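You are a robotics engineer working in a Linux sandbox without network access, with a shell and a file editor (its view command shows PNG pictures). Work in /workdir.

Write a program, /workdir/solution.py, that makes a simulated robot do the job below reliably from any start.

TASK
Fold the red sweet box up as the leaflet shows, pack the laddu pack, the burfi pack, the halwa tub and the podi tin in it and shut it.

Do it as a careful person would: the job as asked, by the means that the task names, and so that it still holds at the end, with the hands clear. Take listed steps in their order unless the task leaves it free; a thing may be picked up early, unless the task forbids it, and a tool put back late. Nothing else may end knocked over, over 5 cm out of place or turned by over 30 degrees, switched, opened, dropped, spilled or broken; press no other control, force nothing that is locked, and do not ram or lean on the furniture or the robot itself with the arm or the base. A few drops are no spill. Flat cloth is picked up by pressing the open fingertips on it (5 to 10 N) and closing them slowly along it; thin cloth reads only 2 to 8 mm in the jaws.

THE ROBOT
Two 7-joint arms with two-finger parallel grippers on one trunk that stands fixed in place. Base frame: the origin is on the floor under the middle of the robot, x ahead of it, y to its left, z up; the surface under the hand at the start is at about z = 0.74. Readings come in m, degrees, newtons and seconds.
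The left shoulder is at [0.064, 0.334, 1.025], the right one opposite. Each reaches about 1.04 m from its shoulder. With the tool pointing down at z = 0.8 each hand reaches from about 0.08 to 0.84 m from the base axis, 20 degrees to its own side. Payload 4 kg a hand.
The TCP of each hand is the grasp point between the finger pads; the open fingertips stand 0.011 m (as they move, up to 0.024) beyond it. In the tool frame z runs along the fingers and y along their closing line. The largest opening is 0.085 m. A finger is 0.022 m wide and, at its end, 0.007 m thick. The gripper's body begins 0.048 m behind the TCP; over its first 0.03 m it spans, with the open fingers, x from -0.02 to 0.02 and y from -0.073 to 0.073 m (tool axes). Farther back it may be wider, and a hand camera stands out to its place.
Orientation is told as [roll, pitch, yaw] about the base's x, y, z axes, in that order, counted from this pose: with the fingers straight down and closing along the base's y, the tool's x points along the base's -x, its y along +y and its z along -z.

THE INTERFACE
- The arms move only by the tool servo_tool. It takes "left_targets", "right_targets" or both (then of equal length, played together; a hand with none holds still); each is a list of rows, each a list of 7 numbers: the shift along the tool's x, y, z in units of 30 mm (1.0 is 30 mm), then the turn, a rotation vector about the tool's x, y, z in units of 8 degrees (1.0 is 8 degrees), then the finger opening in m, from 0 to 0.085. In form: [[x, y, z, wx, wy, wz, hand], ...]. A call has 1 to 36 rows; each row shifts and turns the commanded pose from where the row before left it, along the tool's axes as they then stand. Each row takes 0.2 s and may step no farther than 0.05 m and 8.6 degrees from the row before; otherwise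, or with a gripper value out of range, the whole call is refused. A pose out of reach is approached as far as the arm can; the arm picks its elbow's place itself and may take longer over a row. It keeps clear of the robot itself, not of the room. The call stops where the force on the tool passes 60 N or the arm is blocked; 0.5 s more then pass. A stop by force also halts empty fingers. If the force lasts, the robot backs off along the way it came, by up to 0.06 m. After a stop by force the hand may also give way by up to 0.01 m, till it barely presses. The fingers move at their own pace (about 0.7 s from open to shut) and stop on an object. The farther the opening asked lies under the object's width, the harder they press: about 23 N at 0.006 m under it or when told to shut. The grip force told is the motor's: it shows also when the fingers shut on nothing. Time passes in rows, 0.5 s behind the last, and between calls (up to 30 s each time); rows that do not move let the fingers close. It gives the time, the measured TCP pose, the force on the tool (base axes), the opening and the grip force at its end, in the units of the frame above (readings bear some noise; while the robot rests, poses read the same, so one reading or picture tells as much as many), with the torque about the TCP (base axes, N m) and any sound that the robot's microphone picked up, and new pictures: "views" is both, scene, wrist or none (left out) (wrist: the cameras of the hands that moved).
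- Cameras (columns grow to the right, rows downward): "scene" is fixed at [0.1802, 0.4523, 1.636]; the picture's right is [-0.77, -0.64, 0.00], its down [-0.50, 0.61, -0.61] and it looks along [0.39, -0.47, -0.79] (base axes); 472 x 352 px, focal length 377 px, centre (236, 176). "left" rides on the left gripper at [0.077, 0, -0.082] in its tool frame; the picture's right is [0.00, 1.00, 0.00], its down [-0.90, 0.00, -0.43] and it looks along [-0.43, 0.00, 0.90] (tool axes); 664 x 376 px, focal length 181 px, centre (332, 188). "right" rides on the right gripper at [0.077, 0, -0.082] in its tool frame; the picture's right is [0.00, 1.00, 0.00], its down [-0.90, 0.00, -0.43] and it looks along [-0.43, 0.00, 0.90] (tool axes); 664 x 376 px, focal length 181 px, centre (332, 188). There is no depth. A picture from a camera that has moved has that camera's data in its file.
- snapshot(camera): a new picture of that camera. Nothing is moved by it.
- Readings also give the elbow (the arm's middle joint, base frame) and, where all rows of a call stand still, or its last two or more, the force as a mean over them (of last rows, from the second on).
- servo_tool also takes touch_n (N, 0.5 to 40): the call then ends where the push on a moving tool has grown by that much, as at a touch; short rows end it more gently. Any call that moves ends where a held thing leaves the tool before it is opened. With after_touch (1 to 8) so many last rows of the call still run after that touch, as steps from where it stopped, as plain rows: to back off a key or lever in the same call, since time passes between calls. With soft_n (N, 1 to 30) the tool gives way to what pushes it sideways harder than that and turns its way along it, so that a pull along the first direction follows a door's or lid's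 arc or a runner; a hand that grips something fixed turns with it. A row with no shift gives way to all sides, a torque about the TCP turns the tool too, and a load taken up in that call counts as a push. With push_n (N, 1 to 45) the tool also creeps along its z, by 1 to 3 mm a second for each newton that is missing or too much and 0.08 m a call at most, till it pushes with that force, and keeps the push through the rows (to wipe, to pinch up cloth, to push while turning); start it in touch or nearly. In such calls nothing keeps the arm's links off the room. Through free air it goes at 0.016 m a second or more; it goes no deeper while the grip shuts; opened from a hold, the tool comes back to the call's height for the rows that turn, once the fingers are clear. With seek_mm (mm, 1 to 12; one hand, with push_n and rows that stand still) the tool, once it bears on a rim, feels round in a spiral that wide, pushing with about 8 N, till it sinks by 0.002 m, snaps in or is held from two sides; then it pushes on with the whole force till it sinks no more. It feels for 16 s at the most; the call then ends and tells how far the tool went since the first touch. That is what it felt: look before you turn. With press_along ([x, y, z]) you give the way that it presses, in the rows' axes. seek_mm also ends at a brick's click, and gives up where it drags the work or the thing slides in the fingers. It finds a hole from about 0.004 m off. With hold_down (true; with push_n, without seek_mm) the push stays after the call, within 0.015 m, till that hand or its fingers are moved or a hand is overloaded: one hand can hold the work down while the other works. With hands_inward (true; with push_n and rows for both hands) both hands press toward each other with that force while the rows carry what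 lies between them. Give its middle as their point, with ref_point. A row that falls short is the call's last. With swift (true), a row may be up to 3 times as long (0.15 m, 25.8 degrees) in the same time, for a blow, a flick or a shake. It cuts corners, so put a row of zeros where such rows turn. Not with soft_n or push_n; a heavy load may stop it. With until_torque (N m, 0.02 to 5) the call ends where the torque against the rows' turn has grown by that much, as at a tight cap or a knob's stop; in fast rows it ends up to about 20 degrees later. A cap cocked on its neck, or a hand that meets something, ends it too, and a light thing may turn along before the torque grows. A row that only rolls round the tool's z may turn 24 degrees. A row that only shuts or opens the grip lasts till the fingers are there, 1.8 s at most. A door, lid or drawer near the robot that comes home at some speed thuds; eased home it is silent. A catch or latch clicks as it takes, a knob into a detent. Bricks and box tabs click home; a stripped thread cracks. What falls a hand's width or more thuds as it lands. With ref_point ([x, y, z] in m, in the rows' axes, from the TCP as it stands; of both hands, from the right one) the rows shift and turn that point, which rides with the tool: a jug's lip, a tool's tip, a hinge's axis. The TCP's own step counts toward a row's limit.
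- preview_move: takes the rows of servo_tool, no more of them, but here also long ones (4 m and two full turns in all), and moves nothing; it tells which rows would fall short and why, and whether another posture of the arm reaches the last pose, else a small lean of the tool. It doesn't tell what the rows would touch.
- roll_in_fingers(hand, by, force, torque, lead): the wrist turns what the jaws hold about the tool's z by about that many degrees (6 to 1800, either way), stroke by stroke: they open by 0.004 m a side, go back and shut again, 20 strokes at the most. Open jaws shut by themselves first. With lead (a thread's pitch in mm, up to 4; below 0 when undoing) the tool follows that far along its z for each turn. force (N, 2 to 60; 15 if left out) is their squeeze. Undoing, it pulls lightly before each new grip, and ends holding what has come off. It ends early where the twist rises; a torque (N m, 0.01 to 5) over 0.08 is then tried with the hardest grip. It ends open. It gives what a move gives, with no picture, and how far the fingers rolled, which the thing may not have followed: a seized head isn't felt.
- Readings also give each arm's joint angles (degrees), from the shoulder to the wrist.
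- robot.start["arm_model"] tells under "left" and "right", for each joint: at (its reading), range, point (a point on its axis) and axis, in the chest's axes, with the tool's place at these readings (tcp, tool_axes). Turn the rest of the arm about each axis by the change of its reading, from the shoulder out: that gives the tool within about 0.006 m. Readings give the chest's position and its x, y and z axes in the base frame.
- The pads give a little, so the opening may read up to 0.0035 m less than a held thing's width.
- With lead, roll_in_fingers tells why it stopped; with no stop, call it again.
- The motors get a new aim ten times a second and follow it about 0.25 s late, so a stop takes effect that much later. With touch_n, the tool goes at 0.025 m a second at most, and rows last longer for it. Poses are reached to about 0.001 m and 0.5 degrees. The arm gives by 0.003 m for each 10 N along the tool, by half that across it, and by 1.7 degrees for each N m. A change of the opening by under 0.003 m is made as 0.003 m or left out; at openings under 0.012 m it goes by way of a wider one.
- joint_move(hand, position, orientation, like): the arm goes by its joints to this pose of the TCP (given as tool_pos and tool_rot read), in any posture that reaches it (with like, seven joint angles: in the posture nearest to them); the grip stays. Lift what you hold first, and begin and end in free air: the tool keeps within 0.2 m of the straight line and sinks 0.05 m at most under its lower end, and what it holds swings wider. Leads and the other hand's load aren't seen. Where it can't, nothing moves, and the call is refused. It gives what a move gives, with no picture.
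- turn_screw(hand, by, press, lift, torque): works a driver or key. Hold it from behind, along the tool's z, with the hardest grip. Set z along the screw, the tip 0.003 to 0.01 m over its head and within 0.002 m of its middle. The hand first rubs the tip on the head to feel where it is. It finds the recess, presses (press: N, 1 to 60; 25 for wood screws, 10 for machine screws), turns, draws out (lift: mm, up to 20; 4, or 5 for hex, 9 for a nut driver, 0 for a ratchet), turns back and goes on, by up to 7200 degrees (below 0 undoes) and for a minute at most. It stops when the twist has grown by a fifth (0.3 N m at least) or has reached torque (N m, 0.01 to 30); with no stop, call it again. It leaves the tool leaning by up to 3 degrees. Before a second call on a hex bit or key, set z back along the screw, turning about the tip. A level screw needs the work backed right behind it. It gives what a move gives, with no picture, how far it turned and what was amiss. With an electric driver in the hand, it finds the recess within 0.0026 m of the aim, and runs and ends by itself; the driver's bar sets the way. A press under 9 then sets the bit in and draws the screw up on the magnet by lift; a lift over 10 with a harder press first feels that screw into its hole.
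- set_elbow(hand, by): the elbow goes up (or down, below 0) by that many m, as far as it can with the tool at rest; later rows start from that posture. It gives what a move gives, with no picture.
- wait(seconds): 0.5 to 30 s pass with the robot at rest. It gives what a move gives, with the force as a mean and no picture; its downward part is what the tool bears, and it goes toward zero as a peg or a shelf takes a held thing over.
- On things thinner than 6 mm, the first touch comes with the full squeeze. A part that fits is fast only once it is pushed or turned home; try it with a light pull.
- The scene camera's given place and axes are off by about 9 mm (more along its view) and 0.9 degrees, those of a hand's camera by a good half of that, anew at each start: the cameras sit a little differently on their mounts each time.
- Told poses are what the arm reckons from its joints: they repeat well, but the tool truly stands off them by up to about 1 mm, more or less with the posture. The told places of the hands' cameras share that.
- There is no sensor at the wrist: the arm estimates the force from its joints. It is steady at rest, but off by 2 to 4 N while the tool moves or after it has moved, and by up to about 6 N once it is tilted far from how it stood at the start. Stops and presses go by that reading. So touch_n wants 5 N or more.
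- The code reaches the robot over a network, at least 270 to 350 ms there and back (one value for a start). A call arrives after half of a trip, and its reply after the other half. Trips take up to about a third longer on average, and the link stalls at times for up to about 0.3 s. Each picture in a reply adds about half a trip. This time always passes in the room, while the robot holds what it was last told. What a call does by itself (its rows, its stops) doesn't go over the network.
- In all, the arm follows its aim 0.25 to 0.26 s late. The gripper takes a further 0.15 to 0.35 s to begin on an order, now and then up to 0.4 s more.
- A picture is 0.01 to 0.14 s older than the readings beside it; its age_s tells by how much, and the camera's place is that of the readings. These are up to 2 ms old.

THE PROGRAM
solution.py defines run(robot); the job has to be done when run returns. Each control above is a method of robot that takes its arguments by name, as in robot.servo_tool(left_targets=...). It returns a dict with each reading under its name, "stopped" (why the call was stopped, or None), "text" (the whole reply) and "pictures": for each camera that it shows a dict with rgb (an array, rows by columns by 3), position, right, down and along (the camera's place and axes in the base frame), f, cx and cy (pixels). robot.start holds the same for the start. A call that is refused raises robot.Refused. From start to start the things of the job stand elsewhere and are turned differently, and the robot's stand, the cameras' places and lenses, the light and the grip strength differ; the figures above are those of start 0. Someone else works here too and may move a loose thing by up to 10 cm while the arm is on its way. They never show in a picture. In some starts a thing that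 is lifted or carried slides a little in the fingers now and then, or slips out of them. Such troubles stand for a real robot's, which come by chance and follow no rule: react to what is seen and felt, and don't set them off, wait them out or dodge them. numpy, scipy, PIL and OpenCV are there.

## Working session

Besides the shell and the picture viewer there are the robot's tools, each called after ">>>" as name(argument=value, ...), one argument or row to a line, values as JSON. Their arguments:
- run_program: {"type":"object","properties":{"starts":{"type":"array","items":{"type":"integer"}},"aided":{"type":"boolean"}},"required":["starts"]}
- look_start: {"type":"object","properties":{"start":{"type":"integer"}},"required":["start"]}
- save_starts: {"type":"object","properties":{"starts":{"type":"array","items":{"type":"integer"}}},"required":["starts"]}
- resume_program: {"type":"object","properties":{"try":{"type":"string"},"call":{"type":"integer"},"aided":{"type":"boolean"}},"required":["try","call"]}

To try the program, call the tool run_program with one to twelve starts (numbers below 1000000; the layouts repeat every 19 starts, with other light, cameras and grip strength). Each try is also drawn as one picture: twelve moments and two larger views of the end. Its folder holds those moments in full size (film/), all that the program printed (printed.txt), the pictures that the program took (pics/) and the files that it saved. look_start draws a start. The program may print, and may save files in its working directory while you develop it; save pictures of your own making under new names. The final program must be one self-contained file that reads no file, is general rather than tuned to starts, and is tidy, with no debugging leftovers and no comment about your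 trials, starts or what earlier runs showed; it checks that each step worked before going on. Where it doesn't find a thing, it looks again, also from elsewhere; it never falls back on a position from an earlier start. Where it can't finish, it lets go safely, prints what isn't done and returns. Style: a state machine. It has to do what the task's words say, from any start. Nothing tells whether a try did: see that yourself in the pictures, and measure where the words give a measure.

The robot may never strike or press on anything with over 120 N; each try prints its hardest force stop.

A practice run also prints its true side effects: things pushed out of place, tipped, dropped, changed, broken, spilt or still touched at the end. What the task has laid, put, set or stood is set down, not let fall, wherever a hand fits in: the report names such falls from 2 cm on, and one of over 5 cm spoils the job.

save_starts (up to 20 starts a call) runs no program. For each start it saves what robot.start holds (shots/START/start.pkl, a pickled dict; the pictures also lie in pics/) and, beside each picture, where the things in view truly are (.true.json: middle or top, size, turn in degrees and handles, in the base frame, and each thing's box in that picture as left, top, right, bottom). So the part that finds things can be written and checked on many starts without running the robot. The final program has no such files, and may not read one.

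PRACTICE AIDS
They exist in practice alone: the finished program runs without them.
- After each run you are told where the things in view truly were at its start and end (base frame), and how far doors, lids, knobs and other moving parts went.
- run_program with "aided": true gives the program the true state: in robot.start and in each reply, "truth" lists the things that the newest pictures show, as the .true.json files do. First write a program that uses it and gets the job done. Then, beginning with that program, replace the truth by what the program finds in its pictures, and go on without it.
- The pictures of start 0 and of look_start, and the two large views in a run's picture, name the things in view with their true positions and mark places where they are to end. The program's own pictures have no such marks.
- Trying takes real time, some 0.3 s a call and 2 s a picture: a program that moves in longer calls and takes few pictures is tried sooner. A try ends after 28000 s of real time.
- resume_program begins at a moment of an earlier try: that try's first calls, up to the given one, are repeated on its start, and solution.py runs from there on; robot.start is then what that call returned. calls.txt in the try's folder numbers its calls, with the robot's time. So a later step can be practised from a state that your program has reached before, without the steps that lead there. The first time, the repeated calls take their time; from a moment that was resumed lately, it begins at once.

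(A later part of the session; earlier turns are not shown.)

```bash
            return self.way((34, side * (inner + 100) / 2, z), (180, -46, 0), 100 - inner if opening is None else opening, 4, (-11, 0))

        arms.go(hand, span(60, 46), *pause(2), span(63, 38), STILL)
        if walls_loose:
            self.pull_walls_upright(helper)
        arms.go(hand, span(65, 32), span(78, 20), *pause(4), span(90, 14, 0.0), *pause(6))
        if walls_loose:
            arms.grip(helper, OPEN)
            self.withdraw(helper, 150)
        if arms.gap(hand) < 7:
            raise Setback("the doubled wall is not between the fingers")
        arms.clicked = False
        for _ in range(5):
            arms.resync(hand)
            arms.press(hand, 40, *pause(8))
            with contextlib.suppress(Setback):
                arms.go(hand, arms.shift(hand, -Z * 8)._replace(opening=12.5), *pause(4))
            if arms.clicked:
                break
            arms.go(hand, Way(opening=0.0), *pause(3), arms.shift(hand, Z * 8))
        arms.go(hand, arms.shift(hand, Z * 12)._replace(opening=14.0), Way(opening=26.0), *pause(3))

    def pull_walls_upright(self, hand):
        """Draws the front and back walls in by closing the jaws on the ears at the far end."""
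        side = SIDE[hand]
        self.withdraw(hand, 90)
        self.arms.reach(hand, self.way((0, side * 98, 90), (180 + 90 * side, 0, 0), OPEN), self.way((0, side * 98, 68)))
        self.arms.go(hand, self.way((0, side * 98, 48), speed=4), *pause(3),
                     *(self.way((0, side * 98, z), opening=opening)
                       for z, opening in ((46, 80), (44, 75), (43, 70), (42, 65), (41, 60), (40, 55))), *pause(3))

    # ------------------------------------------------------------ the lid
    def fold_wing(self, hand):
        """Bends a wing far over onto the lid, which bears against the holding hand meanwhile."""
        arms, side, name = self.arms, SIDE[hand], f"{hand} wing"
        arms.travel(hand, self.way((40, side * 220, ALOFT), (180 + 90 * side, 0, side * 25), 0.0))
        self.hold(OTHER[hand], (3, side * 5, CARD), (355 if side > 0 else 340, 0, -side * 15), 30)
        rest, now = self.box["lid"], self.box[name]

        def sweep(angle):
            lid = np.interp(angle, (0, 30, 70, 100, 156), (rest, -4, -4, -9, -21))
            attitude = (180 + 90 * side, np.interp(angle, (0, 90, 140), (16, 0, -8)), side * 46)
            point, normal = self.point_of(name, (166, side * np.interp(angle, (0, 90), (119, 123)), 0),
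                                          {"back": 89, "lid": lid, name: angle})
            return self.way(point - normal * finger_extent(attitude, normal), attitude, 0.0, 10)

        first = sweep(now - 30)
        arms.reach(hand, Way(first.tip + self.box.frame.axes @ vec(0, side * 50, 20), first.attitude), first)
        angles = (-10, 0, 15, 30, 45, 60, 75, 90, 105, 120, 130, 140, 157)
        arms.go(hand, *(sweep(angle) for angle in angles if angle > now - 20), STILL)
        arms.wait(7)
        arms.go(hand, *map(sweep, (130, 110, 90, 70, 55)))
        arms.go(hand, self.offset(hand, (0, side * 70, 30)))

    def hold_wall(self):
        self.arms.travel("right", self.way((40, -110, ALOFT), (270, 0, 0), 0.0))
        self.hold("left", (-25, 102, 57), (270, 0, 18), 28)

    def fold_tuck(self):
        """Takes the tuck flap between the fingers and turns it far over its crease."""
        arms, hand = self.arms, "right"
        self.hold_wall()
        lid, tuck = self.box["lid"], self.box["tuck"]

        def at(lid, tuck, beyond=22, v=-35, opening=None, speed=10):
            point, _ = self.point_of("tuck", (228 + beyond, v, CARD / 2), {"lid": lid, "tuck": tuck})
            return self.way(point, (270, min(5, 1 - lid - tuck), 0), opening, speed)

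        arms.reach(hand, at(lid, tuck, 75, -120, 50.0, None), at(lid, tuck, 70, speed=None), at(lid, tuck))
        if not 1.5 < arms.grip(hand, 0) < 7:
            raise Setback("the tuck flap is not between the fingers")
        arms.go(hand, *(at(*angles) for angles in ((-22, 15), (-30, 40), (-37, 65), (-42, 90), (-45, 115)) if angles[1] > tuck),
                STILL, laden=True)
        arms.wait(6)
        arms.go(hand, at(-30, 92), at(-15, 70), Way(opening=40.0), *pause(3), at(-15, 70, 75), self.way((50, -40, ALOFT), (270, 0, 0)))

    def shut(self):
        """Takes the lid's corner between the open jaws, guides the tuck flap inside and presses the lid home."""
        arms, hand, v, gap = self.arms, "right", -33, 36.0
        self.hold_wall()

        def curl(lid, tuck, opening, lean=4, speed=8):
            point, normal = self.point_of("tuck", (264, v, 0), {"back": 89, "lid": lid, "tuck": tuck})
            attitude = (270, lean, 0)
            thickness = 7 * (attitude_matrix(attitude)[:, 1] @ normal < 0)
            return self.way(point, attitude, opening, speed, (0, -opening / 2 - thickness))

        def cradle(lid, tuck, lean):
            angles, closing = {"back": 90.5, "lid": lid, "tuck": tuck}, attitude_matrix((270, lean, 0))[:, 1]
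            faces = [self.point_of(name, (228, v, 0), angles) for name in ("lid", "tuck")]
            levels = [normal @ (point + closing * sign * gap / 2) for (point, normal), sign in zip(faces, (-1, 1))]
            return self.way(np.linalg.solve([Y, *(normal for _, normal in faces)], [v, *levels]), (270, lean, 0), gap, 8)

        rest = self.box["lid"]
        arms.reach(hand, self.way((75, v, 228), opening=60.0), curl(rest, min(55, self.box["tuck"] - 10), 60.0, 0, 20))
        arms.go(hand, *(curl(*row) for row in ((-12, 70, 60.0), (-9, 90, 55.0), (-9, 110, 50.0), (-9, 125, 42.0))), *pause(3),
                cradle(5, 125, 4), cradle(20, 122, 2))
        closing = [cradle(*row) for row in ((35, 120, -6), (50, 118, -17), (58, 118, -23), (65, 116, -28), (72, 110, -30))]
        closing += [self.way((-36, v, z), (270, -22, 0), spot=(0, gap / 2)) for z in (72, 63)]
        if arms.go(hand, *closing, touch_n=12):
            raise Setback("the lid is caught on its way")
        arms.press(hand, 15, *pause(14))
        arms.wait(6)

    # ------------------------------------------------------------ the sweets
    def locate(self, sweet):
        """Looks for a sweet from two sides, first near where it was last seen."""
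        last = self.sweets[sweet].origin if sweet in self.sweets else vec(460, -220, TABLE + TRAY)
        for reach in (160, 330):
            x, y = np.clip(last[:2], (380, -300), (540, self.box["y"] - 60)) if reach < 300 else (450, self.box["y"] - 200)
            views = []
            for attitude in ((360, -10, 0), (200, 10, 0)):
                self.arms.travel("right", Way(vec(x, y, TABLE + ALOFT), vec(*attitude), 0.0))
                views += self.views(["right"])
            found = find_sweet(views, sweet, last, reach)
            if found:
                return found
        raise Setback(f"the {sweet.name} is not to be seen")

    def grasp_frame(self, sweet, found):
        """The frame under a sweet, turned as the arm takes it best with the camera clear of the lid."""
        card = np.vstack([RIMS[name][0][::4] @ axes.T + shift for name, (axes, shift) in self.box.placed().items()])

        def ease(yaw):
            way = Frame(*found.origin, yaw).way(Z * (sweet.height - sweet.depth), (0, sweet.lean, 0))
            bulk = way.tip + np.array([(88, 0, -118), (60, 0, -185), (0, 0, -130)]) @ attitude_matrix(way.attitude).T
            room = min(np.linalg.norm(card - point - Z * rise, axis=1).min() for point in bulk for rise in (0, 50))
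            return min(comfort("right", way), 2 * (room - 55), 50) - abs(yaw - 340) / 20

        yaws = range(100, 381, 20) if sweet.length == sweet.width else [(found.yaw + 90 + half - 40) % 360 + 40 for half in (0, 180)]
        return Frame(*found.origin, max(yaws, key=ease))

    def pick(self, sweet):
        """Takes a sweet, after a look from close by in case it has been moved. Gives the frame that it was taken in."""
        arms, hand, attitude = self.arms, "right", (0, sweet.lean, 0)
        found, fresh = self.sweets.get(sweet), False
        for _ in range(4):
            if found is None:
                self.withdraw(hand)
                found, fresh = self.locate(sweet), True
            self.sweets[sweet] = found
            frame = self.grasp_frame(sweet, found)
            self.withdraw(hand)
            arms.travel(hand, frame.way(Z * (ALOFT + TABLE - frame.origin[2]), attitude, min(OPEN, sweet.length + 22.0)))
            arms.reach(hand, frame.way(Z * (sweet.height + 35), attitude))
            found = find_sweet(self.views([hand]), sweet, frame.origin, 120) or (found if fresh else None)
            if found and np.linalg.norm(found.origin - frame.origin) < 10:
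                break
        else:
            raise Setback(f"the {sweet.name} does not stay in its place")
        twist = 0 if sweet.length == sweet.width else (found.yaw - frame.yaw) % 180 - 90
        self.sweets[sweet], frame = found, Frame(*found.origin, frame.yaw + twist)
        arms.reach(hand, frame.way(Z * (sweet.height + 8), attitude, speed=15))
        if (arms.go(hand, frame.way(Z * (sweet.height - sweet.depth), attitude), touch_n=6)
                or abs(arms.grip(hand, sweet.length - 3.0) - sweet.length) > 4.5):
            raise Setback(f"the {sweet.name} is not between the fingers")
        return frame

    def pack(self, sweet):
        """Carries a sweet low to the box, over its wall and down onto its seat."""
        arms, hand, attitude = self.arms, "right", (360, sweet.lean, 0)
        frame, grip_height = self.pick(sweet), sweet.height - sweet.depth
        (u, v), front = sweet.seat, min(sweet.seat[0], -22)

        def bottom_at(u, v, z, yaw=360, speed=20):
            return self.way((u, v, z + grip_height), (yaw, *(turn(Z * yaw)[:2, 0] * sweet.lean)), speed=speed)

        yaws = np.linspace(frame.yaw - self.box["yaw"], 360, 5)
        arms.go(hand, arms.shift(hand, Z * (TABLE + 38 - frame.origin[2]), 10), *(bottom_at(-70, -195, 38, yaw) for yaw in yaws),
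                bottom_at(-35, -155, 38), bottom_at(-30, -150, 70), bottom_at(front, v, 70), bottom_at(front, v, 55, speed=10),
                bottom_at(u, v, 36, speed=10), bottom_at(u, v, 28, speed=10), STILL, laden=True)
        arms.go(hand, bottom_at(u, v, 0), touch_n=5, laden=True)
        arms.go(hand, arms.shift(hand, Z * 0.5)._replace(opening=sweet.length + 5.0), *pause(3))
        arms.go(hand, bottom_at(u, v, 32, speed=10), bottom_at(front, v, 55), bottom_at(front - 10, v, 90))


def run(robot):
    Job(robot).run()
E
sed -i 's/^import itertools/import contextlib\nimport itertools/; s/^from collections import namedtuple/from collections import Counter, namedtuple\nfrom functools import partial/' core.py; cat core.py model.py sight.py job.py | wc -l
```

```text
14 0.99    1   1 z0  -0 |   -1   2 z0   1 | none |   -1  -2 z0   0 edge 255.0 tray
1318
```

```bash
cd /workdir && ls src work && wc -l src/*.py && cat src/core.py
```

```text
src:
core.py
job.py
model.py
old
old5
sight.py

work:
close.png
g1.py
g2.py
g3.py
g4.py
geo.py
grip.py
leaf.png
lefts.png
lib.py
maps.png
ov.py
r1.png
s.png
scenes.png
sheet.py
v1.py
v2.py
v3.py
vis.py
  276 src/core.py
  636 src/job.py
   49 src/model.py
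  357 src/sight.py
 1318 total
import contextlib
import itertools
import math
import re
from collections import Counter, namedtuple
from functools import partial

import cv2
import numpy as np
from scipy.optimize import least_squares
from scipy.spatial.transform import Rotation

X, Y, Z = np.eye(3)
TOOL_DOWN = np.diag([-1.0, 1.0, -1.0])
HANDS = ("left", "right")
SIDE = {"left": 1, "right": -1}
SHOULDER, WRIST_TO_TCP = np.array([62.0, 332.0, 1025.0]), 309.0
OPEN = 85.0
TABLE = 740.0


def vec(*values):
    return np.array(values, float)


def sind(angle):
    return np.sin(np.radians(angle))


def cosd(angle):
    return np.cos(np.radians(angle))


def wrap(angle):
    return (angle + 180.0) % 360.0 - 180.0


def turn(rotvec_deg):
    return Rotation.from_rotvec(np.asarray(rotvec_deg, float), degrees=True).as_matrix()


def tip_reach(opening):
    """How far the fingertips stand beyond the TCP at this opening."""
    link = 57.15
    swing = sind(-5.85) + opening / 2 / link
    return 24.0 - link * (cosd(5.85) - math.sqrt(1 - swing * swing))


def attitude_matrix(attitude):
    """Tool axes for (yaw, lean of the wrist toward +x, lean toward +y), in degrees."""
    yaw, lean_x, lean_y = attitude
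    return turn((-lean_y, lean_x, 0)) @ turn(Z * yaw) @ TOOL_DOWN


def matrix_attitude(axes):
    up = -axes[:, 2]
    side = math.hypot(up[0], up[1])
    lean = up[:2] * math.degrees(math.atan2(side, up[2])) / max(side, 1e-9)
    flat = turn((-lean[1], lean[0], 0)).T @ axes @ TOOL_DOWN
    return vec(math.degrees(math.atan2(flat[1, 0], flat[0, 0])), *lean)


def arc(centre, out, radius, angle):
    """The point at this angle above the level direction out, as seen from the centre."""
    return vec(*centre) + radius * vec(out[0] * cosd(angle), out[1] * cosd(angle), sind(angle))


class Frame:
    """An upright frame: origin in base mm, yaw in degrees."""

    def __init__(self, x, y, z, yaw):
        self.origin, self.yaw = vec(x, y, z), yaw
        self.axes = turn(Z * yaw)

    def to_base(self, points):
        return np.asarray(points, float) @ self.axes.T + self.origin

    def to_local(self, points):
        return (np.asarray(points, float) - self.origin) @ self.axes

    def attitude(self, attitude):
        return vec(attitude[0] + self.yaw, *(self.axes[:2, :2] @ np.asarray(attitude[1:], float)))

    def way(self, point, attitude=None, opening=None, speed=None, spot=(0, 0)):
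        """The waypoint that puts this spot of the fingertips' plane at a point of the frame."""
        if attitude is None:
            return Way(self.to_base(point), None, opening, speed)
        tip = vec(*point) - attitude_matrix(attitude) @ vec(*spot, 0)
        return Way(self.to_base(tip), self.attitude(attitude), opening, speed)


# A waypoint of the point between the fingertips; None keeps the value before. Speed is in mm a row.
Way = namedtuple("Way", "tip attitude opening speed", defaults=(None,) * 4)
STILL = Way()


def pause(rows):
    return [STILL] * rows


class Setback(Exception):
    """A step has not gone as planned."""


class Chain:
    """The joints of one arm."""

    def __init__(self, start, hand):
        model = start["arm_model"][hand]
        self.side, self.rest = SIDE[hand], vec(*model["at"])
        self.points = 1000 * (np.array(model["point"]) + start["chest position"])
        self.axes = np.array(model["axis"])
        self.place = 1000 * (vec(*model["tcp"]) + start["chest position"])
        self.tool = np.array(model["tool_axes"]).T

    def forward(self, joints):
        place, tool = self.place, self.tool
        for point, axis, angle in zip(self.points[::-1], self.axes[::-1], (joints - self.rest)[::-1]):
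            swing = turn(axis * angle)
            place, tool = swing @ (place - point) + point, swing @ tool
        return place, tool

    def posture(self, place, attitude):
        """The joint angles for this pose of the TCP with the elbow upright."""
        axes = attitude_matrix(attitude)
        wrist = place - axes[:, 2] * WRIST_TO_TCP
        bearing = math.degrees(math.atan2(wrist[1] - self.side * SHOULDER[1], wrist[0] - SHOULDER[0]))

        def misses(free):
            at, tool = self.forward(np.insert(free, 2, 0.0))
            return np.append(at - place, 200 * (tool - axes))

        seed = [-self.side * bearing, 30, 100, 0, 50, self.side * (180 + bearing - attitude[0])]
        bounds = [-180, -30, 0, -360, 0, -720], [180, 126, 180, 360, 180, 720]
        return wrap(np.insert(least_squares(misses, seed, bounds=bounds).x, 2, 0.0))


def comfort(hand, way):
    """How far, in about mm, an arm in this pose is from the ends of its reach and of its wrist's roll."""
    wrist = way.tip - attitude_matrix(way.attitude)[:, 2] * (WRIST_TO_TCP + 20) - SHOULDER * (1, SIDE[hand], 1)
    roll = wrap(180 + math.degrees(math.atan2(wrist[1], wrist[0])) - way.attitude[0])
    return min(np.linalg.norm(wrist) - 270, 700 - np.linalg.norm(wrist), 3 * (160 - abs(roll)), 220 - SIDE[hand] * wrist[1])


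class Arms:
    """Turns waypoints into servo rows and keeps track of each hand's commanded pose."""

    ROW_SHIFT, ROW_TURN, MAX_ROWS = 47.0, 8.3, 36

    def __init__(self, robot):
        self.robot = robot
        self.reading = dict(robot.start)
        self.chains = {hand: Chain(robot.start, hand) for hand in HANDS}
        self.clicked = False
        self.aim = {}
        for hand in HANDS:
            self.resync(hand, opening=self.gap(hand))

    def note(self, reply):
        self.reading.update(reply)
        self.clicked |= "click" in reply["text"]

    def gap(self, hand):
        return min(OPEN, max(0.0, 1000 * self.reading[hand + "_opening"]))

    def pose(self, hand):
        axes = Rotation.from_euler("xyz", self.reading[hand + "_tool_rot"], degrees=True).as_matrix()
        return 1000 * vec(*self.reading[hand + "_tool_pos"]), axes @ TOOL_DOWN

    def tip(self, hand, spot=(0, 0)):
        """Where this spot of the fingertips' plane is."""
        place, axes = self.pose(hand)
        return place + axes @ vec(*spot, tip_reach(self.gap(hand)))

    def resync(self, hand, opening=None):
        """Takes the measured pose as the commanded one."""
        place, axes = self.pose(hand)
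        opening = self.aim[hand].opening if opening is None else opening
        self.aim[hand] = Way(place + axes[:, 2] * tip_reach(opening), matrix_attitude(axes), opening)

    def _steps(self, old, path):
        """Cuts a path into waypoints, one for each row."""
        steps = []
        for way in path:
            new = Way(*(a if b is None else np.asarray(b, float) for a, b in zip(old[:3], way)))
            new = new._replace(attitude=old.attitude + wrap(new.attitude - old.attitude))
            shift, swing = np.linalg.norm(new.tip - old.tip), np.linalg.norm(new.attitude - old.attitude)
            grow = abs(tip_reach(new.opening) - tip_reach(old.opening))
            count = math.ceil(max(1, shift / (way.speed or self.ROW_SHIFT), swing / self.ROW_TURN,
                                  (shift + grow + 0.42 * swing) / self.ROW_SHIFT))
            steps += [Way(*(a + (b - a) * i / count for a, b in zip(old[:3], new))) for i in range(1, count + 1)]
            old = new
        return steps

    @staticmethod
    def _rows(start, steps):
        rows = []
        for old, new in zip([start] + steps, steps):
            axes, new_axes = attitude_matrix(old.attitude), attitude_matrix(new.attitude)
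            shift = new.tip - new_axes[:, 2] * tip_reach(new.opening) - old.tip + axes[:, 2] * tip_reach(old.opening)
            swing = Rotation.from_matrix(axes.T @ new_axes).as_rotvec(degrees=True)
            opening = min(OPEN, max(0.0, float(new.opening)))
            rows.append([*map(float, axes.T @ shift / 30), *map(float, swing / 8), opening / 1000])
        return rows

    def go(self, hand, *path, laden=False, **options):
        """Plays a path and tells whether a touch ended it. Any other mishap is a setback."""
        steps = self._steps(self.aim[hand], path)
        while steps:
            part = steps[:self.MAX_ROWS]
            self.note(self.robot.servo_tool(**{hand + "_targets": self._rows(self.aim[hand], part)}, **options))
            stopped, text = self.reading["stopped"], self.reading["text"]
            row = re.search(r"stopped in row (\d+)", text)
            played = min(int(row[1]), len(part)) if row else len(part)
            wanted = self.aim[hand] = part[played - 1]
            steps = steps[played:]
            if stopped or "out of reach" in text or "push_n" in options:
                self.resync(hand)
            if stopped and "as much as was asked" in text:
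                return True
            if stopped and (laden or "left the tool" not in text):
                raise Setback(f"the {hand} hand was stopped: {stopped}")
            if "out of reach" in text and np.linalg.norm(self.aim[hand].tip - wanted.tip) > 12:
                raise Setback(f"the {hand} hand cannot reach")
        return False

    def reach(self, hand, *path):
        """Follows a path that ends in free air, and corrects the hand's pose there."""
        goal = self._steps(self.aim[hand], path)[-1]
        self.go(hand, *path)
        self._correct(hand, goal)

    def _correct(self, hand, goal):
        for _ in range(3):
            aimed = self.aim[hand]
            self.resync(hand)
            if (np.linalg.norm(self.aim[hand].tip - goal.tip) < 1.3 and abs(aimed.opening - goal.opening) < 0.1
                    and np.linalg.norm(wrap(self.aim[hand].attitude - goal.attitude)) < 1.0):
                self.aim[hand] = aimed
                return
            self.go(hand, goal, STILL)

    def travel(self, hand, way):
        """Goes by the joints to a pose in free air, where the elbow then stands upright."""
        axes = attitude_matrix(way.attitude)
        place = way.tip - axes[:, 2] * tip_reach(way.opening)
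        posture = self.chains[hand].posture(place, way.attitude)
        if np.abs(posture - self.reading[hand + "_joint angles"]).max() > 12:
            angles = Rotation.from_matrix(axes @ TOOL_DOWN).as_euler("xyz", degrees=True)
            self.note(self.robot.joint_move(hand=hand, position=(place / 1000).tolist(), orientation=angles.tolist(),
                                            like=posture.tolist()))
            self.resync(hand)
            if self.reading["stopped"]:
                raise Setback(f"the {hand} arm was stopped: {self.reading['stopped']}")
        self._correct(hand, way)

    def shift(self, hand, offset, speed=None):
        """The waypoint that lies this far from the hand's commanded pose."""
        return Way(self.aim[hand].tip + offset, speed=speed)

    def touch(self, hand, offset, newtons=6):
        """Feels along the offset and tells whether the fingers met something."""
        return self.go(hand, self.shift(hand, offset), touch_n=newtons)

    def press(self, hand, newtons, *path, **options):
        """Presses straight down with this force, along the path."""
        down = attitude_matrix(self.aim[hand].attitude).T @ -Z
        self.go(hand, *path, push_n=newtons, press_along=list(map(float, down)), **options)

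    def grip(self, hand, opening):
        """Sets the jaws and gives the gap that they then have."""
        self.go(hand, Way(opening=opening), *pause(4))
        return self.gap(hand)

    def wait(self, seconds):
        self.note(self.robot.wait(seconds=seconds))
```

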